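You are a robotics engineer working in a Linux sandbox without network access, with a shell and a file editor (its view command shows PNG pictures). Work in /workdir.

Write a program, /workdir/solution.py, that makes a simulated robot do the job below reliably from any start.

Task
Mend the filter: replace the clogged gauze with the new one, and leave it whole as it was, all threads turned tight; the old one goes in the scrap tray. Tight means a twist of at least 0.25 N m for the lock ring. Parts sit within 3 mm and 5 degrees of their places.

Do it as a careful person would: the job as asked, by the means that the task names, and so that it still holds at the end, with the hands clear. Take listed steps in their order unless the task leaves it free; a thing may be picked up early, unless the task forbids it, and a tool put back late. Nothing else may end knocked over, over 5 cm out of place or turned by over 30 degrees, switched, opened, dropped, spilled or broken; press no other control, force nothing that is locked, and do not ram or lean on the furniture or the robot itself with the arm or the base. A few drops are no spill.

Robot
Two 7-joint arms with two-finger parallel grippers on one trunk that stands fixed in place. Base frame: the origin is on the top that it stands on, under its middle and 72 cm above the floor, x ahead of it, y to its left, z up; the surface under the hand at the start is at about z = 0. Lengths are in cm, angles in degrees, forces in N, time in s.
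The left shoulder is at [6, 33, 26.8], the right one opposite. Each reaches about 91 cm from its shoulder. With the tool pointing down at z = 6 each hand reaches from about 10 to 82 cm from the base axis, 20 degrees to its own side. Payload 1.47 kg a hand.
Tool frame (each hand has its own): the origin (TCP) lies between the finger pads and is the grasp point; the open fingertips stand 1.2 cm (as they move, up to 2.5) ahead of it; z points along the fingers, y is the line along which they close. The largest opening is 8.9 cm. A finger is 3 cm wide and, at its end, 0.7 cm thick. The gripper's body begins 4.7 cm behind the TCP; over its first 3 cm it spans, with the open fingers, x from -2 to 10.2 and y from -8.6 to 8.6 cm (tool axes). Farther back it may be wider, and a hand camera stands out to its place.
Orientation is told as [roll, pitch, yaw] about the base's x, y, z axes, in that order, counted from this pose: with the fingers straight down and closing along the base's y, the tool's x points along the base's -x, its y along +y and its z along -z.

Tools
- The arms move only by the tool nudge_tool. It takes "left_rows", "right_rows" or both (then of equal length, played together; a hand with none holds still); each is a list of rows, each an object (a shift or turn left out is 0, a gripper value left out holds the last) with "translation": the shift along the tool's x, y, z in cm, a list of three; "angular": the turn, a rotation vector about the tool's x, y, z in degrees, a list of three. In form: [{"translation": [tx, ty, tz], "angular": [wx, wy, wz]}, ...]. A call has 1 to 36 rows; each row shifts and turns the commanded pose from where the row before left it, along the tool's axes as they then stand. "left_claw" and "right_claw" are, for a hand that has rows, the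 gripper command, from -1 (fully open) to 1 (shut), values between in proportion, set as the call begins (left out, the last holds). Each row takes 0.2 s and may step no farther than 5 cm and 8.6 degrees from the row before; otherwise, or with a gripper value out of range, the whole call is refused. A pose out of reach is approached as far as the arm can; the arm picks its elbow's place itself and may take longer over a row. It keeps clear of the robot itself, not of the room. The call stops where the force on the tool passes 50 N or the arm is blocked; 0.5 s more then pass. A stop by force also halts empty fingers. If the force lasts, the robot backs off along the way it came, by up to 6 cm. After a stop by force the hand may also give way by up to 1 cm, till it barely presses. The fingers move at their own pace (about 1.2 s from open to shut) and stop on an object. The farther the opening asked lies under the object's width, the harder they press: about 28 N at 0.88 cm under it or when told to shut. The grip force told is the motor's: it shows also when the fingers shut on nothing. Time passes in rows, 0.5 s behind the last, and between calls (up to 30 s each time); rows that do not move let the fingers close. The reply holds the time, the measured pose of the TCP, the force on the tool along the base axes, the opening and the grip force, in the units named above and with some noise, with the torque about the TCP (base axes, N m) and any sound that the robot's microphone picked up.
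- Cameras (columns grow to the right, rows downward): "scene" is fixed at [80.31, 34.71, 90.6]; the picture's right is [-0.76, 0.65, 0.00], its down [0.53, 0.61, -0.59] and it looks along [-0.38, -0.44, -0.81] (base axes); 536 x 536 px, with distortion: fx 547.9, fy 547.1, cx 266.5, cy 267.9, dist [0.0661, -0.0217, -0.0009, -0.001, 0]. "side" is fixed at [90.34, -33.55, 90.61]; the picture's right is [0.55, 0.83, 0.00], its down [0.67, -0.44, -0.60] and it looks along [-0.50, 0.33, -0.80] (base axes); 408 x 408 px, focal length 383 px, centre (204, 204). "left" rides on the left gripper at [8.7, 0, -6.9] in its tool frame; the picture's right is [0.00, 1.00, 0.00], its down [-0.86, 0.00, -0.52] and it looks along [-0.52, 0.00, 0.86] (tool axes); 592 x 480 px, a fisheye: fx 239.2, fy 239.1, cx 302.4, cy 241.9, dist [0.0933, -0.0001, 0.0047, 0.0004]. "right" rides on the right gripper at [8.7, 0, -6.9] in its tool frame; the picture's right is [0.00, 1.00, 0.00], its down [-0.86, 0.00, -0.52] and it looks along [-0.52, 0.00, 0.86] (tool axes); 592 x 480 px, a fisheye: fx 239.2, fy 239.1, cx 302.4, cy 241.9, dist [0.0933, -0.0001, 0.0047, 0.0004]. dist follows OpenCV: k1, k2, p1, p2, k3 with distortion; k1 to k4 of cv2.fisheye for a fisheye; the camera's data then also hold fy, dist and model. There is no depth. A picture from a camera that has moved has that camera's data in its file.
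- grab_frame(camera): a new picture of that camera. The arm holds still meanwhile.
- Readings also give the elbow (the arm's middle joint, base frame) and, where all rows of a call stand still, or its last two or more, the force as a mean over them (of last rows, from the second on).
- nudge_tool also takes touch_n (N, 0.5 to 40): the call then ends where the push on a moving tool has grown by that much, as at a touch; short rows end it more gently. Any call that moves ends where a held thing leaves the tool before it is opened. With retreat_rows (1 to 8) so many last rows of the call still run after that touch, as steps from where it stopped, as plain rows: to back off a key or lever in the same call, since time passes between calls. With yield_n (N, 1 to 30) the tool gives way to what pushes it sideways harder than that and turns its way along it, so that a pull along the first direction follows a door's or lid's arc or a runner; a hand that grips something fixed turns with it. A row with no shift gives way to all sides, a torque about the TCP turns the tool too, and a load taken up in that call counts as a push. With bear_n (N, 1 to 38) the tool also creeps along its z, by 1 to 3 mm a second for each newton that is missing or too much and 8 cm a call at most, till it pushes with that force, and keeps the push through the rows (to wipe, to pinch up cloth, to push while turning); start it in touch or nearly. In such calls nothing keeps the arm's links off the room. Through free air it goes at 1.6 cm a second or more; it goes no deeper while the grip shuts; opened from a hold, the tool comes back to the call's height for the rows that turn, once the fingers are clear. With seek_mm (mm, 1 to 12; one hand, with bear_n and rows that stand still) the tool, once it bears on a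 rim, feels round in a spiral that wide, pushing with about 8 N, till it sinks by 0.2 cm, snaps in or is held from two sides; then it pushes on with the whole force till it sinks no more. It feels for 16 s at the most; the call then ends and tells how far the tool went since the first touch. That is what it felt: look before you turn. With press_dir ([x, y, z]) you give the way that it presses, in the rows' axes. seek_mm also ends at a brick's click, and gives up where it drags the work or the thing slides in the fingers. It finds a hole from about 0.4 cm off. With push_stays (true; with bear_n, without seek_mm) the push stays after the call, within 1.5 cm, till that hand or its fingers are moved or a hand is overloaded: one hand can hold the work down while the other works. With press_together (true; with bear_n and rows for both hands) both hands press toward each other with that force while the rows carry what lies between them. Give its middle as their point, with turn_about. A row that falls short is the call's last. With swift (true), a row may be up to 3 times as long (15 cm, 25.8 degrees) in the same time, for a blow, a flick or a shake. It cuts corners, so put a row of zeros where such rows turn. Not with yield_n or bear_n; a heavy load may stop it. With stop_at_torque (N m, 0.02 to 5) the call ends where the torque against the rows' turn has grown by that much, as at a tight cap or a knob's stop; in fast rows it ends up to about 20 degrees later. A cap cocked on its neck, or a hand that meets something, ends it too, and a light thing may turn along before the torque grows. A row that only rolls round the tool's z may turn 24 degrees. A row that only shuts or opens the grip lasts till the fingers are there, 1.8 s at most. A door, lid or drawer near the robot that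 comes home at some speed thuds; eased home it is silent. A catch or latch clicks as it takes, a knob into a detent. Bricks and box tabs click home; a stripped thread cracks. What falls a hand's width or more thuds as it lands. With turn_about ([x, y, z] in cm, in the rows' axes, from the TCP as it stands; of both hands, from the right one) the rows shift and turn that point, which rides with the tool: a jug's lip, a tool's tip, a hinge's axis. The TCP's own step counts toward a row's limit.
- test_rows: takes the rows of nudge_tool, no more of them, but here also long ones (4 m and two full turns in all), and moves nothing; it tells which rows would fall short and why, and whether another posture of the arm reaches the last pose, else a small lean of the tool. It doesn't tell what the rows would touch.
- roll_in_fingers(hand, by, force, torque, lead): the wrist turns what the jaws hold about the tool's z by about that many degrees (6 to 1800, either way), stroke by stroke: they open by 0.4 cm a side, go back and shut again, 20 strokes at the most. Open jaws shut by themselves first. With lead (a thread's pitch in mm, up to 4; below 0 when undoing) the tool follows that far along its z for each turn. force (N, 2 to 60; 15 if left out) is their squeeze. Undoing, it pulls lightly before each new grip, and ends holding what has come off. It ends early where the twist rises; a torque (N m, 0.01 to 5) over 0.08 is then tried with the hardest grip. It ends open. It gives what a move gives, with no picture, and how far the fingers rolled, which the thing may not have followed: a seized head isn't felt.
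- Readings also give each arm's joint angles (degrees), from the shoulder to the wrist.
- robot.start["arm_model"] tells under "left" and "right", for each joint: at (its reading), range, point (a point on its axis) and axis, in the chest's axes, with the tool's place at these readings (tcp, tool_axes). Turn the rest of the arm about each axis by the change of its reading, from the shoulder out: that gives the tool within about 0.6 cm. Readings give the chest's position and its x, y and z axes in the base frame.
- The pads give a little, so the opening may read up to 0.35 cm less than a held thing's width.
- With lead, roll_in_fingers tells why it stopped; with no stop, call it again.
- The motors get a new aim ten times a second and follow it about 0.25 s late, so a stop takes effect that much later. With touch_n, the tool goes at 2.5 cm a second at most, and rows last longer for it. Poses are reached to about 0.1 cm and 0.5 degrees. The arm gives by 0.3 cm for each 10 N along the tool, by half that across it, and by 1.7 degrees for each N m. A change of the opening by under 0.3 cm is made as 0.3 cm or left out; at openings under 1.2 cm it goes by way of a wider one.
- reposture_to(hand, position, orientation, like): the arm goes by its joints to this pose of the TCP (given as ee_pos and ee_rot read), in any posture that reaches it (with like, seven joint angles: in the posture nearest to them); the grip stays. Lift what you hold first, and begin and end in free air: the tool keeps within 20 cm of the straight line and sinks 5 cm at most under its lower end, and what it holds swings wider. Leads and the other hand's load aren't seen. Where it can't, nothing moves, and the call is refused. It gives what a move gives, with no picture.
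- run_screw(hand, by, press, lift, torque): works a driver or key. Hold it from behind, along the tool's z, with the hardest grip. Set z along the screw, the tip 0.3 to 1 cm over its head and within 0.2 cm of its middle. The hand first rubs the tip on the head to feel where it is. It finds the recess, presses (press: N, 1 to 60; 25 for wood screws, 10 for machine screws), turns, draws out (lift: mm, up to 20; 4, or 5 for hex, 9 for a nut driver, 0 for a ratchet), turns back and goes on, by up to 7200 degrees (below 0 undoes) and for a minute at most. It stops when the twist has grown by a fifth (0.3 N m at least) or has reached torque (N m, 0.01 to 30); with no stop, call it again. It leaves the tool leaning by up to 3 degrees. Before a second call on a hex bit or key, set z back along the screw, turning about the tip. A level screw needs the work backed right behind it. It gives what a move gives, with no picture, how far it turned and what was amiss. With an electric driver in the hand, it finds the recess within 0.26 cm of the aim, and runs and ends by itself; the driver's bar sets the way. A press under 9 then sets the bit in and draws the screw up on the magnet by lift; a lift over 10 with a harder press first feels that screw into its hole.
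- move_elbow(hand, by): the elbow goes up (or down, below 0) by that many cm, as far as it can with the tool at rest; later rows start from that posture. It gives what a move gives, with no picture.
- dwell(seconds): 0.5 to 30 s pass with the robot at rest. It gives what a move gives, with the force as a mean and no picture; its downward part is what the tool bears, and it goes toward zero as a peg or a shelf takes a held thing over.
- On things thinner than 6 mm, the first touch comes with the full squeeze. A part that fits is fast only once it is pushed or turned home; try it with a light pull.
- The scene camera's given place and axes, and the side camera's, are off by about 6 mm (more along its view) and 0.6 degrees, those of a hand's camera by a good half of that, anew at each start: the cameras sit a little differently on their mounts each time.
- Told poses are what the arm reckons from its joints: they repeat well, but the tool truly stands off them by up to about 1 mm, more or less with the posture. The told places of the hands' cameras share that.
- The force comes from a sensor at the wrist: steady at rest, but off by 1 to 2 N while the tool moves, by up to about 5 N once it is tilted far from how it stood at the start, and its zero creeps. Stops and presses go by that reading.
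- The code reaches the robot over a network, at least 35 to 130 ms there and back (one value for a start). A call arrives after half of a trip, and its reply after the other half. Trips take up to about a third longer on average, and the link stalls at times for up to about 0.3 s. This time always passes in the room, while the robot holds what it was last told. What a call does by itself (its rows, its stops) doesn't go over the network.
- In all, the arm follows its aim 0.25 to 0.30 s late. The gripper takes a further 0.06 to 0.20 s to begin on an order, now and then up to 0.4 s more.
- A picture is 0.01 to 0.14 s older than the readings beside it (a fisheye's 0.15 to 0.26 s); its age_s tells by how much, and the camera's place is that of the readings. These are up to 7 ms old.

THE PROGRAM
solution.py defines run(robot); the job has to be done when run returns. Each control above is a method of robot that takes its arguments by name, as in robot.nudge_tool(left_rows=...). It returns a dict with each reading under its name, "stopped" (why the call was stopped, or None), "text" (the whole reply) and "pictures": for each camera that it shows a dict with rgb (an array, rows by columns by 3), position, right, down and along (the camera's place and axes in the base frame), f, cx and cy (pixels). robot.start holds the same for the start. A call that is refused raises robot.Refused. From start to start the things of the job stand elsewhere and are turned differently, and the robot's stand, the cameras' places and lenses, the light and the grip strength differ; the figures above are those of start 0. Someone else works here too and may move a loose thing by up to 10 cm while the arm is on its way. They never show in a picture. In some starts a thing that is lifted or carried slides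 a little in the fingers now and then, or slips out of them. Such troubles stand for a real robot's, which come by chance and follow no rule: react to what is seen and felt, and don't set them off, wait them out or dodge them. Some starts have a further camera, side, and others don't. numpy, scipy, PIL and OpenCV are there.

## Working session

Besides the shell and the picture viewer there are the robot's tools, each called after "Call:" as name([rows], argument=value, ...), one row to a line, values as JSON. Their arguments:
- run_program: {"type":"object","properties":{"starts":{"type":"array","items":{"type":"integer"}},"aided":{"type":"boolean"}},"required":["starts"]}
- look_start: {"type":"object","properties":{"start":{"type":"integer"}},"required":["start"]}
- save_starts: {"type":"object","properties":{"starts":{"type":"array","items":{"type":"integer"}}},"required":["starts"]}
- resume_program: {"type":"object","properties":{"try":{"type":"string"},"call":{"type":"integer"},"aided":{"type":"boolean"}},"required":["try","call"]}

Start 0 reads:
t: 0.0
left_ee_pos: [38.49, 7.34, 42.71]
left_ee_rot: [0.0, 0.0, 0.0]
left_contact_force: [-0.1, -0.2, 0.0]
left_torque: [0.02, -0.01, 0.0]
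left_width: 8.88
left_finger_force: 0.1
left_joint angles: [33.5, -9.5, 4.2, 94.3, 0.7, 95.2, -142.3]
left_elbow: [6.11, 32.51, 56.62]
right_ee_pos: [32.66, -32.97, 35.67]
right_ee_rot: [-0.1, 0.0, 0.1]
right_contact_force: [-0.1, 0.1, -0.1]
right_torque: [-0.02, -0.02, 0.0]
right_width: 8.88
right_finger_force: 0.0
right_joint angles: [57.2, -53.3, -31.5, 128.6, -25.1, 99.3, -147.3]
right_elbow: [-3.0, -51.99, 47.89]
chest position: [0.01, 0.0, 26.78]
chest axes: [[1.0, 0.0, 0.0], [0.0, 1.0, 0.0], [0.0, 0.0, 1.0]]
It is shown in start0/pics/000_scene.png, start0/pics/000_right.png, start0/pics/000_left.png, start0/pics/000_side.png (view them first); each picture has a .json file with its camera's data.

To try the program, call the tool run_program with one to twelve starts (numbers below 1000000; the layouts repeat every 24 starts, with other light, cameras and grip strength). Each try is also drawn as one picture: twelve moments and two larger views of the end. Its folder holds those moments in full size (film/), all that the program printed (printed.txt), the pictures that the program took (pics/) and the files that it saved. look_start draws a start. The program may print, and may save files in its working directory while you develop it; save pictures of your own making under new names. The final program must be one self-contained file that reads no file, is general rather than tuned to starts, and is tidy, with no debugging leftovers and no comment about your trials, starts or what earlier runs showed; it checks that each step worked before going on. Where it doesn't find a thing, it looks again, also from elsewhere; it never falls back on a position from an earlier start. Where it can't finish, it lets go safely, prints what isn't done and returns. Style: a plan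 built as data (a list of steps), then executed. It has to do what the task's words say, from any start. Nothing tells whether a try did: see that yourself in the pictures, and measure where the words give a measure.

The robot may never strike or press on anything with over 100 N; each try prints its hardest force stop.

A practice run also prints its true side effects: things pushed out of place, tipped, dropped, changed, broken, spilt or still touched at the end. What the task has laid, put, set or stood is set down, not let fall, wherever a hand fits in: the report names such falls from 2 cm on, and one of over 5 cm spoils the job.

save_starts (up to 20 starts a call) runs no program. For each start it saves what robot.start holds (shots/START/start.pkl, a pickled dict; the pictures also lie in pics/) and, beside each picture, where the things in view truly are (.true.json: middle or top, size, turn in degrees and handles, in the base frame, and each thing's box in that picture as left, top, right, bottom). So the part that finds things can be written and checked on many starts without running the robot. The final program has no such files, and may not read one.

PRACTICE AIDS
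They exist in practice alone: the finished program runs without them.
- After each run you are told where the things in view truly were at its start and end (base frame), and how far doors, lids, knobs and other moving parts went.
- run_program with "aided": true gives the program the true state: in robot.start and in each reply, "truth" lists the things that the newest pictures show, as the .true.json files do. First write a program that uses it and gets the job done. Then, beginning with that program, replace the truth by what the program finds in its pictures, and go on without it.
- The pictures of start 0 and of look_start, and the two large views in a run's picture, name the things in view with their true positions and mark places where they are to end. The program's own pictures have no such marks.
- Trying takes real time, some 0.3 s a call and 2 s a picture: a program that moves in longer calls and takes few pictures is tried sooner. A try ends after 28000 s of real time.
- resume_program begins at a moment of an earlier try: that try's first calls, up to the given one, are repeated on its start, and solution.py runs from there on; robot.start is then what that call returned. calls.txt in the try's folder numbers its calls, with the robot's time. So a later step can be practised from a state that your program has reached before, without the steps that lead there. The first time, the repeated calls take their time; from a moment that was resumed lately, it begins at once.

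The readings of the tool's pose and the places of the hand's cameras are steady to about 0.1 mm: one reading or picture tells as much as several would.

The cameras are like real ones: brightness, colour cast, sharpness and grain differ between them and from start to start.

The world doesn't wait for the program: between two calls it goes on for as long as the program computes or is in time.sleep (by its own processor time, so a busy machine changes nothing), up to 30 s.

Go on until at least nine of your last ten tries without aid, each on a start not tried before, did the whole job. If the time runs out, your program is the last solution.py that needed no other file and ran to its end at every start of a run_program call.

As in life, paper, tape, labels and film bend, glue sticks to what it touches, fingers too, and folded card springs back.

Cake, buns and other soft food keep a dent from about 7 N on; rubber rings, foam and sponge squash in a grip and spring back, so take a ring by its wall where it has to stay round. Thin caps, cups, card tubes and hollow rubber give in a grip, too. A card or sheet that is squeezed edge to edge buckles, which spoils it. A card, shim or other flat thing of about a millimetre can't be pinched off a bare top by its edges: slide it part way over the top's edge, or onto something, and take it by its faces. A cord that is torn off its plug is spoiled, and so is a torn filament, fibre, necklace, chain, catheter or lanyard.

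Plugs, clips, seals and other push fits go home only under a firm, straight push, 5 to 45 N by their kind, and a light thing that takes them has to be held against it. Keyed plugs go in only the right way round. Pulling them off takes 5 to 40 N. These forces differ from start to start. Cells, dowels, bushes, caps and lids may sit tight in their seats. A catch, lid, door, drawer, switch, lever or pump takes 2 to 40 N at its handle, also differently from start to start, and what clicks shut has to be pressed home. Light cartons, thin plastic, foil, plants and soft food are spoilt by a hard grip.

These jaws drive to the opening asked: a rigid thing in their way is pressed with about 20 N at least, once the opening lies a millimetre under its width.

```bash
cd /workdir; ls -laR . | head -50; for f in start0/pics/*.json; do echo $f; cat $f; echo; done; nproc; free -g; python3 -c "import cv2,scipy,numpy,sys;print(cv2.__version__,scipy.__version__,numpy.__version__,sys.version)"
```

```text
.:
total 16
drwxr-xr-x  4 agent agent 4096 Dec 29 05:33 .
drwxr-xr-x 22 root  root  4096 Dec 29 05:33 ..
drwxr-xr-x  2 agent agent 4096 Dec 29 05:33 pics
drwxr-xr-x  3 agent agent 4096 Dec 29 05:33 start0

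./pics:
total 8
drwxr-xr-x 2 agent agent 4096 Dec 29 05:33 .
drwxr-xr-x 4 agent agent 4096 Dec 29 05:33 ..

./start0:
total 12
drwxr-xr-x 3 agent agent 4096 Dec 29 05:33 .
drwxr-xr-x 4 agent agent 4096 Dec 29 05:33 ..
drwxr-xr-x 2 agent agent 4096 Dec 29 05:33 pics

./start0/pics:
total 1460
drwxr-xr-x 2 agent agent   4096 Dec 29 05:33 .
drwxr-xr-x 3 agent agent   4096 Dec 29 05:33 ..
-rw-r--r-- 1 agent agent    268 Jan  1  1970 000_left.json
-rw-r--r-- 1 agent agent 405478 Jan  1  1970 000_left.png
-rw-r--r-- 1 agent agent    271 Jan  1  1970 000_right.json
-rw-r--r-- 1 agent agent 334695 Jan  1  1970 000_right.png
-rw-r--r-- 1 agent agent    271 Jan  1  1970 000_scene.json
-rw-r--r-- 1 agent agent 458876 Jan  1  1970 000_scene.png
-rw-r--r-- 1 agent agent    195 Jan  1  1970 000_side.json
-rw-r--r-- 1 agent agent 263312 Jan  1  1970 000_side.png
start0/pics/000_left.json
{"position": [29.76, 7.31, 49.63], "right": [0.0005, 1.0, -0.0011], "down": [0.8549, 0.0001, 0.5188], "along": [0.5188, -0.0012, -0.8549], "f": 239.2, "cx": 302.4, "cy": 241.9, "fy": 239.1, "dist": [0.0933, -0.0001, 0.0047, 0.0004], "model": "fisheye", "age_s": 0.192}
start0/pics/000_right.json
{"position": [24.08, -32.94, 42.63], "right": [-0.0006, 1.0, -0.0018], "down": [0.8555, 0.0014, 0.5179], "along": [0.5179, -0.0012, -0.8555], "f": 239.2, "cx": 302.4, "cy": 241.9, "fy": 239.1, "dist": [0.0933, -0.0001, 0.0047, 0.0004], "model": "fisheye", "age_s": 0.179}
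start0/pics/000_scene.json
{"position": [80.31, 34.71, 90.6], "right": [-0.758, 0.6523, 0.0], "down": [0.5284, 0.614, -0.5864], "along": [-0.3825, -0.4444, -0.8101], "f": 547.9, "cx": 266.5, "cy": 267.9, "fy": 547.1, "dist": [0.0661, -0.0217, -0.0009, -0.001, 0], "model": "radial", "age_s": 0.078}
start0/pics/000_side.json
{"position": [90.34, -33.55, 90.61], "right": [0.5505, 0.8348, 0.0], "down": [0.6708, -0.4424, -0.5953], "along": [-0.4969, 0.3277, -0.8035], "f": 382.7, "cx": 204.0, "cy": 204.0, "age_s": 0.072}
2
               total        used        free      shared  buff/cache   available
Mem:               3           0           3           0           0           3
Swap:              0           0           0
4.12.0 1.16.1 2.3.5 3.13.15 (main, Aug  5 2026, 12:25:43) [GCC 15.3.0]
```

View /workdir/start0/pics/000_scene.png

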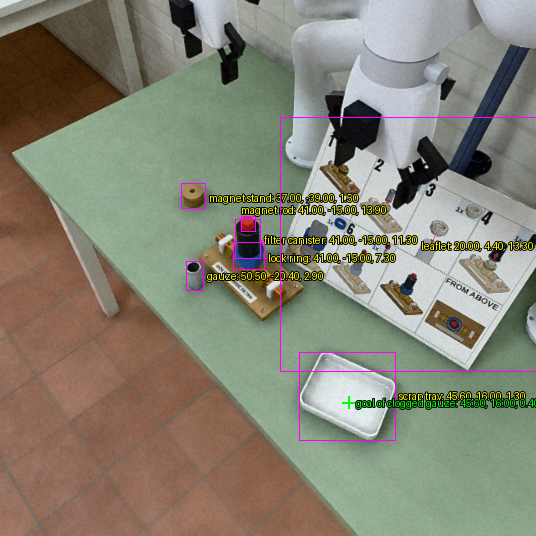

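View /workdir/start0/pics/000_right.png

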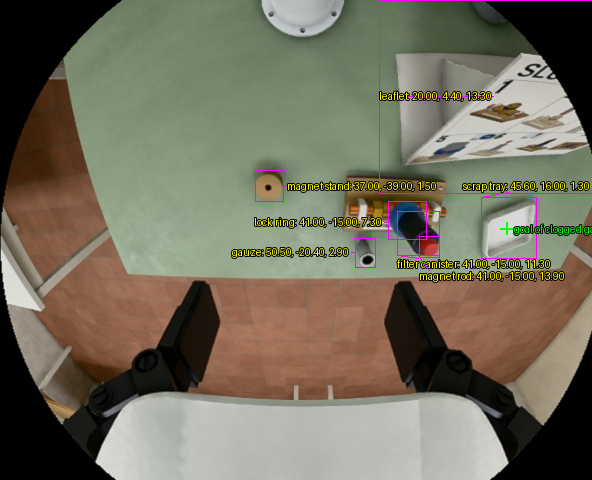

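View /workdir/start0/pics/000_left.png

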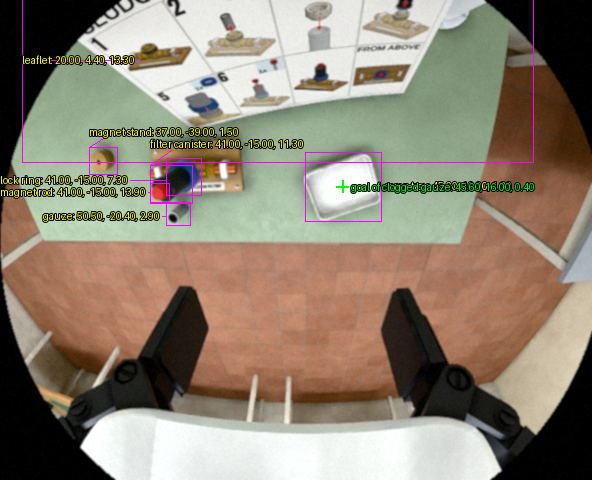

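View /workdir/start0/pics/000_side.png

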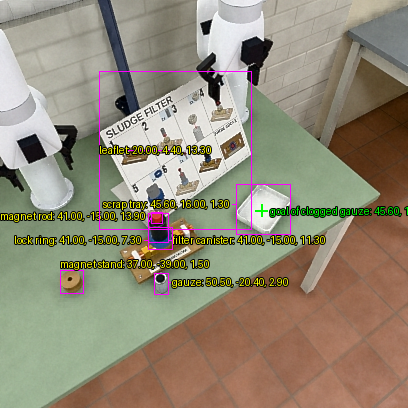

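Call:
save_starts(starts=[0,1,2,3,4,5,6,7,8,9,10,11,12,13,14,15,16,17,18,19])

```text
shots/0: start.pkl, pics/000_scene.true.json, pics/000_right.true.json, pics/000_left.true.json, pics/000_side.true.json
shots/1: start.pkl, pics/000_scene.true.json, pics/000_right.true.json, pics/000_left.true.json, pics/000_side.true.json
shots/2: start.pkl, pics/000_scene.true.json, pics/000_right.true.json, pics/000_left.true.json, pics/000_side.true.json
shots/3: start.pkl, pics/000_scene.true.json, pics/000_right.true.json, pics/000_left.true.json, pics/000_side.true.json
shots/4: start.pkl, pics/000_scene.true.json, pics/000_right.true.json, pics/000_left.true.json, pics/000_side.true.json
shots/5: start.pkl, pics/000_scene.true.json, pics/000_right.true.json, pics/000_left.true.json, pics/000_side.true.json
shots/6: start.pkl, pics/000_scene.true.json, pics/000_right.true.json, pics/000_left.true.json, pics/000_side.true.json
shots/7: start.pkl, pics/000_scene.true.json, pics/000_right.true.json, pics/000_left.true.json, pics/000_side.true.json
shots/8: start.pkl, pics/000_scene.true.json, pics/000_right.true.json, pics/000_left.true.json, pics/000_side.true.json
shots/9: start.pkl, pics/000_scene.true.json, pics/000_right.true.json, pics/000_left.true.json, pics/000_side.true.json
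shots/10: start.pkl, pics/000_scene.true.json, pics/000_right.true.json, pics/000_left.true.json, pics/000_side.true.json
shots/11: start.pkl, pics/000_scene.true.json, pics/000_right.true.json, pics/000_left.true.json, pics/000_side.true.json
shots/12: start.pkl, pics/000_scene.true.json, pics/000_right.true.json, pics/000_left.true.json, pics/000_side.true.json
shots/13: start.pkl, pics/000_scene.true.json, pics/000_right.true.json, pics/000_left.true.json, pics/000_side.true.json
shots/14: start.pkl, pics/000_scene.true.json, pics/000_right.true.json, pics/000_left.true.json, pics/000_side.true.json
shots/15: start.pkl, pics/000_scene.true.json, pics/000_right.true.json, pics/000_left.true.json, pics/000_side.true.json
shots/16: start.pkl, pics/000_scene.true.json, pics/000_right.true.json, pics/000_left.true.json, pics/000_side.true.json
shots/17: start.pkl, pics/000_scene.true.json, pics/000_right.true.json, pics/000_left.true.json, pics/000_side.true.json
shots/18: start.pkl, pics/000_scene.true.json, pics/000_right.true.json, pics/000_left.true.json, pics/000_side.true.json
shots/19: start.pkl, pics/000_scene.true.json, pics/000_right.true.json, pics/000_left.true.json, pics/000_side.true.json
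```

Call:
save_starts(starts=[20,21,22,23])

```text
shots/20: start.pkl, pics/000_scene.true.json, pics/000_right.true.json, pics/000_left.true.json, pics/000_side.true.json
shots/21: start.pkl, pics/000_scene.true.json, pics/000_right.true.json, pics/000_left.true.json, pics/000_side.true.json
shots/22: start.pkl, pics/000_scene.true.json, pics/000_right.true.json, pics/000_left.true.json, pics/000_side.true.json
shots/23: start.pkl, pics/000_scene.true.json, pics/000_right.true.json, pics/000_left.true.json, pics/000_side.true.json
```

```bash
cd /workdir; ls shots/0/pics; cat shots/0/pics/000_scene.true.json; echo; python3 -c "
import pickle
d=pickle.load(open('shots/0/start.pkl','rb'))
for k,v in d.items():
    if k!='pictures': print(k,':',v)
for k,v in d['pictures'].items(): print(k,{a:b for a,b in v.items() if a!='rgb'})
"
```

```text
000_left.json
000_left.png
000_left.true.json
000_right.json
000_right.png
000_right.true.json
000_scene.json
000_scene.png
000_scene.true.json
000_side.json
000_side.png
000_side.true.json
{"time_s": 0.0, "things": [{"name": "gauze", "centre": [50.5, -20.4, 2.9], "size": [2.9, 2.9, 5.8], "yaw": -143.0, "tilt": 0, "foot_top_z": [0.0, 5.8], "box": [186, 261, 203, 290]}, {"name": "filter canister", "centre": [41.0, -15.0, 11.3], "size": [5.0, 5.0, 7.8], "yaw": 90.0, "tilt": 0, "foot_top_z": [7.4, 15.2], "box": [235, 219, 260, 258]}, {"name": "magnet rod", "centre": [41.0, -15.0, 13.9], "size": [2.4, 2.4, 6.1], "yaw": 90.0, "tilt": 0, "foot_top_z": [10.8, 16.9], "box": [241, 216, 255, 231]}, {"name": "lock ring", "centre": [41.0, -15.0, 7.3], "size": [5.9, 5.9, 2.3], "yaw": 90.0, "tilt": 0, "foot_top_z": [6.2, 8.5], "box": [233, 242, 264, 269]}, {"name": "scrap", "top": [45.6, 16.0, 0.4], "size": [13.4, 10.4], "yaw": 111.0}, {"name":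 "magnet stand", "centre": [37.0, -39.0, 1.5], "size": [4.8, 4.8, 3.0], "yaw": 90.0, "tilt": 0, "foot_top_z": [0.0, 3.0], "box": [181, 183, 205, 208]}, {"name": "leaflet", "centre": [20.0, 4.4, 13.3], "size": [42.0, 19.3, 26.5], "yaw": 100.0, "tilt": 0, "foot_top_z": [0.0, 26.5], "box": [280, 117, 540, 371]}, {"name": "scrap tray", "centre": [45.6, 16.0, 1.3], "size": [14.0, 11.0, 2.5], "yaw": 111.0, "tilt": 0, "foot_top_z": [0.0, 2.5], "box": [299, 352, 395, 440]}]}
stopped : None
text : t: 0.0
left_ee_pos: [38.49, 7.34, 42.71]
left_ee_rot: [0.0, 0.0, 0.0]
left_contact_force: [-0.1, -0.2, 0.0]
left_torque: [0.02, -0.01, 0.0]
left_width: 8.88
left_finger_force: 0.1
left_joint angles: [33.5, -9.5, 4.2, 94.3, 0.7, 95.2, -142.3]
left_elbow: [6.11, 32.51, 56.62]
right_ee_pos: [32.66, -32.97, 35.67]
right_ee_rot: [-0.1, 0.0, 0.1]
right_contact_force: [-0.1, 0.1, -0.1]
right_torque: [-0.02, -0.02, 0.0]
right_width: 8.88
right_finger_force: 0.0
right_joint angles: [57.2, -53.3, -31.5, 128.6, -25.1, 99.3, -147.3]
right_elbow: [-3.0, -51.99, 47.89]
chest position: [0.01, 0.0, 26.78]
chest axes: [[1.0, 0.0, 0.0], [0.0, 1.0, 0.0], [0.0, 0.0, 1.0]]
t : 0.0
left_ee_pos : [38.49, 7.34, 42.71]
left_ee_rot : [0.0, 0.0, 0.0]
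left_contact_force : [-0.1, -0.2, 0.0]
left_torque : [0.02, -0.01, 0.0]
left_width : 8.88
left_finger_force : 0.1
left_joint angles : [33.5, -9.5, 4.2, 94.3, 0.7, 95.2, -142.3]
left_elbow : [6.11, 32.51, 56.62]
right_ee_pos : [32.66, -32.97, 35.67]
right_ee_rot : [-0.1, 0.0, 0.1]
right_contact_force : [-0.1, 0.1, -0.1]
right_torque : [-0.02, -0.02, 0.0]
right_width : 8.88
right_finger_force : 0.0
right_joint angles : [57.2, -53.3, -31.5, 128.6, -25.1, 99.3, -147.3]
right_elbow : [-3.0, -51.99, 47.89]
chest position : [0.01, 0.0, 26.78]
chest axes : [[1.0, 0.0, 0.0], [0.0, 1.0, 0.0], [0.0, 0.0, 1.0]]
arm_model : {'left': {'at': [33.48, -9.49, 4.21, 94.26, 0.69, 95.15, -142.3], 'range': [[-175.0, 175.0], [-116.0, 118.0], [-175.0, 175.0], [-3.0, 181.0], [-175.0, 175.0], [-95.0, 178.0], [-175.0, 175.0]], 'point': [[6.0, 33.0, 0.0], [6.0, 33.0, 0.0], [1.97, 35.66, 28.9], [6.07, 32.5, 29.77], [32.44, 12.0, 40.59], [32.44, 12.0, 40.59], [38.47, 7.35, 30.9]], 'axis': [[0.0, 0.0, -1.0], [0.5516, 0.8341, 0.0], [0.1375, -0.091, -0.9863], [0.6105, 0.792, 0.0121], [-0.7881, 0.6089, -0.0907], [0.6114, 0.7914, 0.0001], [-0.0008, 0.0004, 1.0]], 'slides': [False, False, False, False, False, False, False], 'tcp': [38.48, 7.34, 15.92], 'tool_axes': [[-1.0, -0.0002, -0.0008], [-0.0002, 1.0, -0.0004], [0.0008, -0.0004, -1.0]]}, 'right': {'at': [57.19, -53.25, -31.47, 128.59, -25.12, 99.31, -147.33], 'range': [[-175.0, 175.0], [-116.0, 118.0], [-175.0, 175.0], [-3.0, 181.0], [-175.0, 175.0], [-95.0, 178.0], [-175.0, 175.0]], 'point': [[6.0, -33.0, 0.0], [6.0, -33.0, 0.0], [-6.72, -52.73, 17.53], [-2.97, -51.97, 21.12], [26.28, -37.04, 33.57], [26.28, -37.04, 33.57], [32.67, -32.94, 23.86]], 'axis': [[0.0, 0.0, 1.0], [-0.8405, 0.5419, 0.0], [-0.4342, -0.6734, 0.5983], [-0.5476, 0.7247, 0.4183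], [0.8299, 0.5341, 0.1611], [-0.5411, 0.841, -0.0007], [-0.0003, -0.001, -1.0]], 'slides': [False, False, False, False, False, False, False], 'tcp': [32.67, -32.96, 8.88], 'tool_axes': [[-1.0, -0.0015, 0.0003], [-0.0015, 1.0, -0.001], [-0.0003, -0.001, -1.0]]}}
scene {'position': array([80.31, 34.71, 90.6 ]), 'right': array([-0.758 ,  0.6523,  0.    ]), 'down': array([ 0.5284,  0.614 , -0.5864]), 'along': array([-0.3825, -0.4444, -0.8101]), 'f': 547.9, 'cx': 266.5, 'cy': 267.9, 'fy': 547.1, 'dist': array([ 0.0661, -0.0217, -0.0009, -0.001 ,  0.    ]), 'model': 'radial', 'age_s': 0.078}
right {'position': array([ 24.08, -32.94,  42.63]), 'right': array([-6.0e-04,  1.0e+00, -1.8e-03]), 'down': array([0.8555, 0.0014, 0.5179]), 'along': array([ 0.5179, -0.0012, -0.8555]), 'f': 239.2, 'cx': 302.4, 'cy': 241.9, 'fy': 239.1, 'dist': array([ 0.0933, -0.0001,  0.0047,  0.0004]), 'model': 'fisheye', 'age_s': 0.179}
left {'position': array([29.76,  7.31, 49.63]), 'right': array([ 5.0e-04,  1.0e+00, -1.1e-03]), 'down': array([8.549e-01, 1.000e-04, 5.188e-01]), 'along': array([ 0.5188, -0.0012, -0.8549]), 'f': 239.2, 'cx': 302.4, 'cy': 241.9, 'fy': 239.1, 'dist': array([ 0.0933, -0.0001,  0.0047,  0.0004]), 'model': 'fisheye', 'age_s': 0.192}
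side {'position': array([ 90.34, -33.55,  90.61]), 'right': array([0.5505, 0.8348, 0.    ]), 'down': array([ 0.6708, -0.4424, -0.5953]), 'along': array([-0.4969,  0.3277, -0.8035]), 'f': 382.7, 'cx': 204.0, 'cy': 204.0, 'age_s': 0.072}
```

```bash
cd /workdir; mkdir -p dev view; cat > dev/list.py <<'E'
import pickle,json,glob
for s in range(24):
    d=pickle.load(open(f'shots/{s}/start.pkl','rb'))
    T={}
    for f in glob.glob(f'shots/{s}/pics/*.true.json'):
        for t in json.load(open(f))['things']: T[t['name']]=t
    print(s,list(d['pictures']),d['left_ee_pos'],d['left_ee_rot'],d['right_ee_pos'],d['right_ee_rot'],d['chest position'], d['pictures']['scene']['position'], d['pictures']['scene']['rgb'].shape, d['pictures']['left']['rgb'].shape, d['pictures']['left'].get('model'),d['pictures']['right'].get('model'))
    for n in sorted(T):
        t=T[n]
        if n=='scrap':continue
        print('    ',n,t.get('centre'),t['size'],t['yaw'],t.get('tilt'),t.get('foot_top_z'))
E
python3 dev/list.py
```

```text
0 ['scene', 'right', 'left', 'side'] [38.49, 7.34, 42.71] [0.0, 0.0, 0.0] [32.66, -32.97, 35.67] [-0.1, 0.0, 0.1] [0.01, 0.0, 26.78] [80.31 34.71 90.6 ] (536, 536, 3) (480, 592, 3) fisheye fisheye
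     filter canister [41.0, -15.0, 11.3] [5.0, 5.0, 7.8] 90.0 0 [7.4, 15.2]
     gauze [50.5, -20.4, 2.9] [2.9, 2.9, 5.8] -143.0 0 [0.0, 5.8]
     leaflet [20.0, 4.4, 13.3] [42.0, 19.3, 26.5] 100.0 0 [0.0, 26.5]
     lock ring [41.0, -15.0, 7.3] [5.9, 5.9, 2.3] 90.0 0 [6.2, 8.5]
     magnet rod [41.0, -15.0, 13.9] [2.4, 2.4, 6.1] 90.0 0 [10.8, 16.9]
     magnet stand [37.0, -39.0, 1.5] [4.8, 4.8, 3.0] 90.0 0 [0.0, 3.0]
     scrap tray [45.6, 16.0, 1.3] [14.0, 11.0, 2.5] 111.0 0 [0.0, 2.5]
1 ['scene', 'right', 'left', 'side'] [39.08, -2.87, 37.54] [-0.1, -0.1, 0.0] [34.88, -47.69, 39.14] [0.0, 0.0, 0.0] [0.01, 0.0, 26.8] [-27.49  33.95  91.27] (536, 536, 3) (480, 592, 3) fisheye fisheye
     filter canister [9.0, -15.0, 11.3] [5.0, 5.0, 7.8] -90.0 0 [7.4, 15.2]
     gauze [1.8, 22.9, 2.9] [2.9, 2.9, 5.8] 109.0 0 [0.0, 5.8]
     leaflet [35.1, -24.2, 13.3] [42.0, 19.3, 26.5] -83.0 0 [0.0, 26.5]
     lock ring [9.0, -15.0, 7.3] [5.9, 5.9, 2.3] -90.0 0 [6.2, 8.5]
     magnet rod [9.0, -15.0, 13.9] [2.4, 2.4, 6.1] -90.0 0 [10.8, 16.9]
     scrap tray [15.5, -47.1, 1.3] [14.0, 11.0, 2.5] -90.0 0 [0.0, 2.5]
2 ['scene', 'right', 'left', 'side'] [39.17, -0.82, 42.16] [0.0, 0.0, 0.0] [40.78, -47.31, 37.46] [0.0, -0.1, 0.0] [-0.0, -0.0, 26.8] [83.82 30.88 89.3 ] (536, 536, 3) (480, 592, 3) fisheye fisheye
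     filter canister [41.0, -15.0, 11.3] [5.0, 5.0, 7.8] 90.0 0 [7.4, 15.2]
     gauze [39.8, -47.0, 2.9] [2.9, 2.9, 5.8] -76.0 0 [0.0, 5.8]
     leaflet [20.9, 0.8, 13.3] [42.0, 19.3, 26.5] 95.0 0 [0.0, 26.5]
     lock ring [41.0, -15.0, 7.3] [5.9, 5.9, 2.3] 90.0 0 [6.2, 8.5]
     magnet rod [41.0, -15.0, 13.9] [2.4, 2.4, 6.1] 90.0 0 [10.8, 16.9]
     magnet stand [37.0, -39.0, 1.5] [4.8, 4.8, 3.0] 90.0 0 [0.0, 3.0]
     scrap tray [42.7, 12.5, 1.3] [14.0, 11.0, 2.5] 117.0 0 [0.0, 2.5]
3 ['scene', 'right', 'left', 'side'] [38.56, -6.9, 37.03] [0.0, 0.0, 0.0] [35.41, -50.45, 34.92] [0.0, -0.1, 0.0] [0.0, 0.01, 26.8] [79.17 35.59 66.18] (536, 536, 3) (480, 592, 3) fisheye fisheye
     filter canister [21.0, -15.0, 11.3] [5.0, 5.0, 7.8] 90.0 0 [7.4, 15.2]
     gauze [30.5, -31.3, 2.9] [2.9, 2.9, 5.8] 86.0 0 [0.0, 5.8]
     lock ring [21.0, -15.0, 7.3] [5.9, 5.9, 2.3] 90.0 0 [6.2, 8.5]
     magnet rod [21.0, -15.0, 13.9] [2.4, 2.4, 6.1] 90.0 0 [10.8, 16.9]
     magnet stand [17.0, -39.0, 1.5] [4.8, 4.8, 3.0] 90.0 0 [0.0, 3.0]
4 ['scene', 'right', 'left', 'side'] [29.51, 42.04, 43.6] [0.0, 0.0, 0.1] [31.66, 5.15, 36.82] [0.0, 0.0, 0.0] [-0.01, 0.0, 26.81] [61.88 89.97 78.07] (536, 536, 3) (480, 592, 3) fisheye fisheye
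     filter canister [21.0, 25.0, 11.3] [5.0, 5.0, 7.8] 90.0 0 [7.4, 15.2]
     gauze [34.3, 9.5, 2.9] [2.9, 2.9, 5.8] -62.0 0 [0.0, 5.8]
     lock ring [21.0, 25.0, 7.3] [5.9, 5.9, 2.3] 90.0 0 [6.2, 8.5]
     magnet rod [21.0, 25.0, 13.9] [2.4, 2.4, 6.1] 90.0 0 [10.8, 16.9]
     magnet stand [17.0, 1.0, 1.5] [4.8, 4.8, 3.0] 90.0 0 [0.0, 3.0]
     scrap tray [21.6, 52.0, 1.3] [14.0, 11.0, 2.5] 83.0 0 [0.0, 2.5]
5 ['scene', 'right', 'left', 'side'] [38.93, -3.98, 30.69] [0.0, 0.1, 0.0] [30.04, -44.16, 40.78] [0.0, 0.0, 0.0] [-0.01, -0.01, 26.79] [-44.94  71.18 132.36] (536, 536, 3) (480, 592, 3) fisheye fisheye
     filter canister [9.0, -15.0, 11.3] [5.0, 5.0, 7.8] -90.0 0 [7.4, 15.2]
     gauze [16.5, -10.2, 2.9] [2.9, 2.9, 5.8] 75.0 0 [0.0, 5.8]
     leaflet [35.7, -26.4, 13.3] [42.0, 19.3, 26.5] -101.0 0 [0.0, 26.5]
     lock ring [9.0, -15.0, 7.3] [5.9, 5.9, 2.3] -90.0 0 [6.2, 8.5]
     magnet rod [9.0, -15.0, 13.9] [2.4, 2.4, 6.1] -90.0 0 [10.8, 16.9]
     magnet stand [13.0, 9.0, 1.5] [4.8, 4.8, 3.0] -90.0 0 [0.0, 3.0]
6 ['scene', 'right', 'left', 'side'] [39.04, 2.73, 41.18] [0.0, 0.0, 0.0] [31.61, -23.09, 37.07] [0.0, 0.0, 0.0] [-0.0, -0.01, 26.82] [74.06 61.04 62.86] (536, 536, 3) (480, 592, 3) fisheye fisheye
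     filter canister [41.0, -15.0, 11.3] [5.0, 5.0, 7.8] 90.0 0 [7.4, 15.2]
     gauze [33.1, -25.9, 2.9] [2.9, 2.9, 5.8] -55.0 0 [0.0, 5.8]
     leaflet [18.6, 4.2, 13.3] [42.0, 19.3, 26.5] 92.0 0 [0.0, 26.5]
     lock ring [41.0, -15.0, 7.3] [5.9, 5.9, 2.3] 90.0 0 [6.2, 8.5]
     magnet rod [41.0, -15.0, 13.9] [2.4, 2.4, 6.1] 90.0 0 [10.8, 16.9]
     magnet stand [37.0, -39.0, 1.5] [4.8, 4.8, 3.0] 90.0 0 [0.0, 3.0]
     scrap tray [38.6, 12.6, 1.3] [14.0, 11.0, 2.5] 112.0 0 [0.0, 2.5]
7 ['scene', 'right', 'left', 'side'] [32.63, 44.17, 38.56] [0.0, 0.0, 0.0] [31.83, 3.77, 38.51] [0.1, 0.0, -0.2] [-0.01, 0.01, 26.79] [ 39.71 -40.28  77.65] (536, 536, 3) (480, 592, 3) fisheye fisheye
     filter canister [16.0, 10.0, 11.3] [5.0, 5.0, 7.8] 90.0 0 [7.4, 15.2]
     gauze [13.3, -3.6, 2.9] [2.9, 2.9, 5.8] -60.0 0 [0.0, 5.8]
     lock ring [16.0, 10.0, 7.3] [5.9, 5.9, 2.3] 90.0 0 [6.2, 8.5]
     magnet rod [16.0, 10.0, 13.9] [2.4, 2.4, 6.1] 90.0 0 [10.8, 16.9]
     scrap tray [21.5, 33.7, 1.3] [14.0, 11.0, 2.5] 104.0 0 [0.0, 2.5]
8 ['scene', 'right', 'left', 'side'] [38.59, -6.35, 34.57] [0.0, 0.1, 0.0] [42.45, -44.12, 38.87] [-0.1, -0.1, 0.1] [0.0, 0.0, 26.8] [-10.72  -2.78  77.79] (536, 536, 3) (480, 592, 3) fisheye fisheye
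     filter canister [9.0, -15.0, 11.3] [5.0, 5.0, 7.8] -90.0 0 [7.4, 15.2]
     gauze [9.0, 19.6, 2.9] [2.9, 2.9, 5.8] -135.0 0 [0.0, 5.8]
     leaflet [32.6, -29.2, 13.3] [42.0, 19.3, 26.5] -82.0 0 [0.0, 26.5]
     lock ring [9.0, -15.0, 7.3] [5.9, 5.9, 2.3] -90.0 0 [6.2, 8.5]
     magnet rod [9.0, -15.0, 13.9] [2.4, 2.4, 6.1] -90.0 0 [10.8, 16.9]
     magnet stand [13.0, 9.0, 1.5] [4.8, 4.8, 3.0] -90.0 0 [0.0, 3.0]
9 ['scene', 'right', 'left', 'side'] [46.26, 0.68, 35.66] [0.0, 0.0, 0.0] [41.38, -46.79, 35.97] [0.0, 0.0, 0.0] [-0.01, 0.01, 26.79] [ 87.1  -74.69 120.33] (536, 536, 3) (480, 592, 3) fisheye fisheye
     filter canister [41.0, -15.0, 11.3] [5.0, 5.0, 7.8] 90.0 0 [7.4, 15.2]
     gauze [42.5, -46.1, 2.9] [2.9, 2.9, 5.8] 109.0 0 [0.0, 5.8]
     leaflet [20.1, -1.4, 13.3] [42.0, 19.3, 26.5] 85.0 0 [0.0, 26.5]
     lock ring [41.0, -15.0, 7.3] [5.9, 5.9, 2.3] 90.0 0 [6.2, 8.5]
     magnet rod [41.0, -15.0, 13.9] [2.4, 2.4, 6.1] 90.0 0 [10.8, 16.9]
     magnet stand [37.0, -39.0, 1.5] [4.8, 4.8, 3.0] 90.0 0 [0.0, 3.0]
     scrap tray [45.8, 9.1, 1.3] [14.0, 11.0, 2.5] 100.0 0 [0.0, 2.5]
10 ['scene', 'right', 'left', 'side'] [31.87, 3.64, 36.8] [0.2, 0.0, 0.0] [28.24, -27.1, 41.98] [0.1, 0.3, -0.1] [0.01, -0.0, 26.81] [ 87.93 -47.62  77.47] (536, 536, 3) (480, 592, 3) fisheye fisheye
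     filter canister [41.0, -15.0, 11.3] [5.0, 5.0, 7.8] 90.0 0 [7.4, 15.2]
     gauze [39.0, -29.1, 2.9] [2.9, 2.9, 5.8] 138.0 0 [0.0, 5.8]
     leaflet [23.0, 7.6, 13.3] [42.0, 19.3, 26.5] 90.0 0 [0.0, 26.5]
     lock ring [41.0, -15.0, 7.3] [5.9, 5.9, 2.3] 90.0 0 [6.2, 8.5]
     magnet rod [41.0, -15.0, 13.9] [2.4, 2.4, 6.1] 90.0 0 [10.8, 16.9]
     magnet stand [37.0, -39.0, 1.5] [4.8, 4.8, 3.0] 90.0 0 [0.0, 3.0]
     scrap tray [43.2, 11.5, 1.3] [14.0, 11.0, 2.5] 62.0 0 [0.0, 2.5]
11 ['scene', 'right', 'left', 'side'] [37.84, 9.97, 35.1] [0.0, 0.0, -0.1] [38.58, -25.53, 35.0] [0.1, 0.0, 0.0] [0.0, -0.01, 26.81] [79.15 64.98 85.69] (536, 536, 3) (480, 592, 3) fisheye fisheye
     filter canister [41.0, -5.0, 11.3] [5.0, 5.0, 7.8] 90.0 0 [7.4, 15.2]
     gauze [37.0, -37.7, 2.9] [2.9, 2.9, 5.8] 18.0 0 [0.0, 5.8]
     leaflet [23.8, 26.8, 13.3] [42.0, 19.3, 26.5] 94.0 0 [0.0, 26.5]
     lock ring [41.0, -5.0, 7.3] [5.9, 5.9, 2.3] 90.0 0 [6.2, 8.5]
     magnet rod [41.0, -5.0, 13.9] [2.4, 2.4, 6.1] 90.0 0 [10.8, 16.9]
     magnet stand [37.0, -29.0, 1.5] [4.8, 4.8, 3.0] 90.0 0 [0.0, 3.0]
     scrap tray [47.5, 28.9, 1.3] [14.0, 11.0, 2.5] 92.0 0 [0.0, 2.5]
12 ['scene', 'right', 'left', 'side'] [35.49, 47.54, 40.83] [0.0, 0.1, -0.1] [31.9, 3.03, 37.5] [0.0, 0.0, -0.1] [-0.0, 0.0, 26.78] [-10.39   3.11  78.15] (536, 536, 3) (480, 592, 3) fisheye fisheye
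     filter canister [16.0, 20.0, 11.3] [5.0, 5.0, 7.8] 90.0 0 [7.4, 15.2]
     gauze [21.0, -4.9, 2.9] [2.9, 2.9, 5.8] -67.0 0 [0.0, 5.8]
     lock ring [16.0, 20.0, 7.3] [5.9, 5.9, 2.3] 90.0 0 [6.2, 8.5]
     magnet rod [16.0, 20.0, 13.9] [2.4, 2.4, 6.1] 90.0 0 [10.8, 16.9]
     magnet stand [12.0, -4.0, 1.5] [4.8, 4.8, 3.0] 90.0 0 [0.0, 3.0]
     scrap tray [18.4, 45.7, 1.3] [14.0, 11.0, 2.5] 72.0 0 [0.0, 2.5]
13 ['scene', 'right', 'left', 'side'] [32.83, 42.51, 35.27] [0.0, 0.0, 0.0] [39.09, 2.3, 36.61] [0.0, 0.0, -0.1] [0.01, 0.01, 26.81] [-23.93 -24.13  75.05] (536, 536, 3) (480, 592, 3) fisheye fisheye
     filter canister [16.0, 20.0, 11.3] [5.0, 5.0, 7.8] 90.0 0 [7.4, 15.2]
     gauze [14.5, 4.4, 2.9] [2.9, 2.9, 5.8] 113.0 0 [0.0, 5.8]
     lock ring [16.0, 20.0, 7.3] [5.9, 5.9, 2.3] 90.0 0 [6.2, 8.5]
     magnet rod [16.0, 20.0, 13.9] [2.4, 2.4, 6.1] 90.0 0 [10.8, 16.9]
     magnet stand [12.0, -4.0, 1.5] [4.8, 4.8, 3.0] 90.0 0 [0.0, 3.0]
     scrap tray [12.4, 51.6, 1.3] [14.0, 11.0, 2.5] 92.0 0 [0.0, 2.5]
14 ['scene', 'right', 'left', 'side'] [33.59, 50.32, 41.22] [0.0, 0.0, 0.0] [39.03, 3.18, 35.5] [0.0, 0.0, 0.0] [0.0, 0.0, 26.8] [83.6  53.74 82.75] (536, 536, 3) (480, 592, 3) fisheye fisheye
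     filter canister [11.0, 15.0, 11.3] [5.0, 5.0, 7.8] 90.0 0 [7.4, 15.2]
     gauze [21.9, -28.6, 2.9] [2.9, 2.9, 5.8] -142.0 0 [0.0, 5.8]
     lock ring [11.0, 15.0, 7.3] [5.9, 5.9, 2.3] 90.0 0 [6.2, 8.5]
     magnet rod [11.0, 15.0, 13.9] [2.4, 2.4, 6.1] 90.0 0 [10.8, 16.9]
15 ['scene', 'right', 'left', 'side'] [31.85, -3.27, 39.38] [-0.1, 0.0, 0.0] [35.97, -39.43, 33.8] [0.0, 0.0, 0.1] [0.0, 0.01, 26.79] [-10.94  -4.52  78.47] (536, 536, 3) (480, 592, 3) fisheye fisheye
     filter canister [9.0, -15.0, 11.3] [5.0, 5.0, 7.8] -90.0 0 [7.4, 15.2]
     gauze [6.2, 5.7, 2.9] [2.9, 2.9, 5.8] 1.0 0 [0.0, 5.8]
     leaflet [31.8, -48.2, 13.3] [42.0, 19.3, 26.5] -84.0 0 [0.0, 26.5]
     lock ring [9.0, -15.0, 7.3] [5.9, 5.9, 2.3] -90.0 0 [6.2, 8.5]
     magnet rod [9.0, -15.0, 13.9] [2.4, 2.4, 6.1] -90.0 0 [10.8, 16.9]
     magnet stand [13.0, 9.0, 1.5] [4.8, 4.8, 3.0] -90.0 0 [0.0, 3.0]
16 ['scene', 'right', 'left', 'side'] [38.99, 3.63, 30.73] [0.0, 0.0, 0.0] [32.54, -37.07, 41.65] [0.1, 0.1, 0.1] [0.01, 0.01, 26.8] [112.47  72.56  89.16] (536, 536, 3) (480, 592, 3) fisheye fisheye
     filter canister [41.0, -15.0, 11.3] [5.0, 5.0, 7.8] 90.0 0 [7.4, 15.2]
     gauze [54.0, -56.5, 2.9] [2.9, 2.9, 5.8] 173.0 0 [0.0, 5.8]
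     leaflet [19.9, 1.2, 13.3] [42.0, 19.3, 26.5] 103.0 0 [0.0, 26.5]
     lock ring [41.0, -15.0, 7.3] [5.9, 5.9, 2.3] 90.0 0 [6.2, 8.5]
     magnet rod [41.0, -15.0, 13.9] [2.4, 2.4, 6.1] 90.0 0 [10.8, 16.9]
     magnet stand [37.0, -39.0, 1.5] [4.8, 4.8, 3.0] 90.0 0 [0.0, 3.0]
     scrap tray [43.5, 9.3, 1.3] [14.0, 11.0, 2.5] 94.0 0 [0.0, 2.5]
17 ['scene', 'right', 'left', 'side'] [32.46, 47.61, 37.4] [0.0, 0.0, 0.0] [43.38, -32.96, 35.73] [0.0, 0.0, 0.1] [0.01, 0.01, 26.8] [-40.51 -39.31  93.14] (536, 536, 3) (480, 592, 3) fisheye fisheye
     filter canister [9.0, 15.0, 11.3] [5.0, 5.0, 7.8] -90.0 0 [7.4, 15.2]
     gauze [4.2, 49.7, 2.9] [2.9, 2.9, 5.8] 86.0 0 [0.0, 5.8]
     leaflet [38.3, -2.2, 13.3] [42.0, 19.3, 26.5] -107.0 0 [0.0, 26.5]
     lock ring [9.0, 15.0, 7.3] [5.9, 5.9, 2.3] -90.0 0 [6.2, 8.5]
     magnet rod [9.0, 15.0, 13.9] [2.4, 2.4, 6.1] -90.0 0 [10.8, 16.9]
     magnet stand [13.0, 39.0, 1.5] [4.8, 4.8, 3.0] -90.0 0 [0.0, 3.0]
18 ['scene', 'right', 'left', 'side'] [37.5, 11.23, 42.45] [0.0, 0.0, -0.1] [35.31, -16.91, 38.07] [0.0, 0.0, 0.0] [0.0, 0.02, 26.81] [94.01 57.37 79.75] (536, 536, 3) (480, 592, 3) fisheye fisheye
     filter canister [41.0, -5.0, 11.3] [5.0, 5.0, 7.8] 90.0 0 [7.4, 15.2]
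     gauze [34.2, -22.5, 2.9] [2.9, 2.9, 5.8] -5.0 0 [0.0, 5.8]
     leaflet [23.0, 23.9, 13.3] [42.0, 19.3, 26.5] 88.0 0 [0.0, 26.5]
     lock ring [41.0, -5.0, 7.3] [5.9, 5.9, 2.3] 90.0 0 [6.2, 8.5]
     magnet rod [41.0, -5.0, 13.9] [2.4, 2.4, 6.1] 90.0 0 [10.8, 16.9]
     magnet stand [37.0, -29.0, 1.5] [4.8, 4.8, 3.0] 90.0 0 [0.0, 3.0]
19 ['scene', 'right', 'left', 'side'] [38.96, -4.06, 30.65] [0.0, 0.0, 0.1] [42.17, -50.36, 42.83] [0.0, -0.1, 0.0] [-0.01, -0.01, 26.82] [-12.47  -4.61  77.67] (536, 536, 3) (480, 592, 3) fisheye fisheye
     filter canister [9.0, -15.0, 11.3] [5.0, 5.0, 7.8] -90.0 0 [7.4, 15.2]
     gauze [1.7, 8.6, 2.9] [2.9, 2.9, 5.8] 93.0 0 [0.0, 5.8]
     leaflet [31.9, -32.4, 13.3] [42.0, 19.3, 26.5] -77.0 0 [0.0, 26.5]
     lock ring [9.0, -15.0, 7.3] [5.9, 5.9, 2.3] -90.0 0 [6.2, 8.5]
     magnet rod [9.0, -15.0, 13.9] [2.4, 2.4, 6.1] -90.0 0 [10.8, 16.9]
     magnet stand [13.0, 9.0, 1.5] [4.8, 4.8, 3.0] -90.0 0 [0.0, 3.0]
20 ['scene', 'right', 'left', 'side'] [29.56, 44.46, 39.74] [0.0, 0.0, 0.0] [31.75, 4.29, 39.41] [0.0, 0.0, 0.0] [0.01, 0.0, 26.8] [-10.79   3.4   77.99] (536, 536, 3) (480, 592, 3) fisheye fisheye
     filter canister [11.0, 10.0, 11.3] [5.0, 5.0, 7.8] 90.0 0 [7.4, 15.2]
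     gauze [22.1, -3.3, 2.9] [2.9, 2.9, 5.8] -66.0 0 [0.0, 5.8]
     lock ring [11.0, 10.0, 7.3] [5.9, 5.9, 2.3] 90.0 0 [6.2, 8.5]
     magnet rod [11.0, 10.0, 13.9] [2.4, 2.4, 6.1] 90.0 0 [10.8, 16.9]
     scrap tray [11.2, 49.0, 1.3] [14.0, 11.0, 2.5] 96.0 0 [0.0, 2.5]
21 ['scene', 'right', 'left', 'side'] [32.79, 46.43, 36.35] [0.0, 0.0, 0.0] [38.95, 4.35, 34.1] [0.1, -0.1, 0.0] [-0.01, -0.01, 26.79] [ 51.1  -50.31  66.76] (536, 536, 3) (480, 592, 3) fisheye fisheye
     filter canister [6.0, 15.0, 11.3] [5.0, 5.0, 7.8] 90.0 0 [7.4, 15.2]
     gauze [3.4, -16.8, 2.9] [2.9, 2.9, 5.8] 86.0 0 [0.0, 5.8]
     lock ring [6.0, 15.0, 7.3] [5.9, 5.9, 2.3] 90.0 0 [6.2, 8.5]
     magnet rod [6.0, 15.0, 13.9] [2.4, 2.4, 6.1] 90.0 0 [10.8, 16.9]
22 ['scene', 'right', 'left', 'side'] [41.61, 49.9, 33.51] [0.0, 0.0, 0.0] [31.94, 2.9, 42.03] [0.0, 0.0, -0.1] [-0.01, -0.0, 26.8] [-10.21   3.38  78.41] (536, 536, 3) (480, 592, 3) fisheye fisheye
     filter canister [16.0, 20.0, 11.3] [5.0, 5.0, 7.8] 90.0 0 [7.4, 15.2]
     gauze [30.0, 4.1, 2.9] [2.9, 2.9, 5.8] -32.0 0 [0.0, 5.8]
     lock ring [16.0, 20.0, 7.3] [5.9, 5.9, 2.3] 90.0 0 [6.2, 8.5]
     magnet rod [16.0, 20.0, 13.9] [2.4, 2.4, 6.1] 90.0 0 [10.8, 16.9]
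     scrap tray [20.8, 41.4, 1.3] [14.0, 11.0, 2.5] 97.0 0 [0.0, 2.5]
23 ['scene', 'right', 'left', 'side'] [35.41, 38.4, 40.13] [0.0, 0.0, 0.0] [39.09, 2.02, 40.87] [0.0, 0.0, 0.0] [0.01, 0.01, 26.81] [-10.41   3.39  78.26] (536, 536, 3) (480, 592, 3) fisheye fisheye
     filter canister [16.0, 20.0, 11.3] [5.0, 5.0, 7.8] 90.0 0 [7.4, 15.2]
     gauze [24.4, -0.1, 2.9] [2.9, 2.9, 5.8] -1.0 0 [0.0, 5.8]
     lock ring [16.0, 20.0, 7.3] [5.9, 5.9, 2.3] 90.0 0 [6.2, 8.5]
     magnet rod [16.0, 20.0, 13.9] [2.4, 2.4, 6.1] 90.0 0 [10.8, 16.9]
     scrap tray [17.4, 47.1, 1.3] [14.0, 11.0, 2.5] 72.0 0 [0.0, 2.5]
```

```bash
cd /workdir; cat > dev/mont.py <<'E'
import pickle,numpy as np,cv2,sys
cam=sys.argv[1]; a,b=int(sys.argv[2]),int(sys.argv[3])
ims=[]
for s in range(a,b):
    d=pickle.load(open(f'shots/{s}/start.pkl','rb'))
    im=d['pictures'][cam]['rgb'][:,:,::-1].copy()
    im=cv2.resize(im,(480,480),interpolation=cv2.INTER_AREA)
    cv2.putText(im,str(s),(5,25),0,0.9,(0,255,255),2)
    ims.append(im)
rows=[np.hstack(ims[i:i+4]) for i in range(0,len(ims),4)]
cv2.imwrite(f'view/m_{cam}_{a}.png',np.vstack(rows))
E
python3 dev/mont.py scene 0 12; python3 dev/mont.py scene 12 24
```

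```text
(no output)
```

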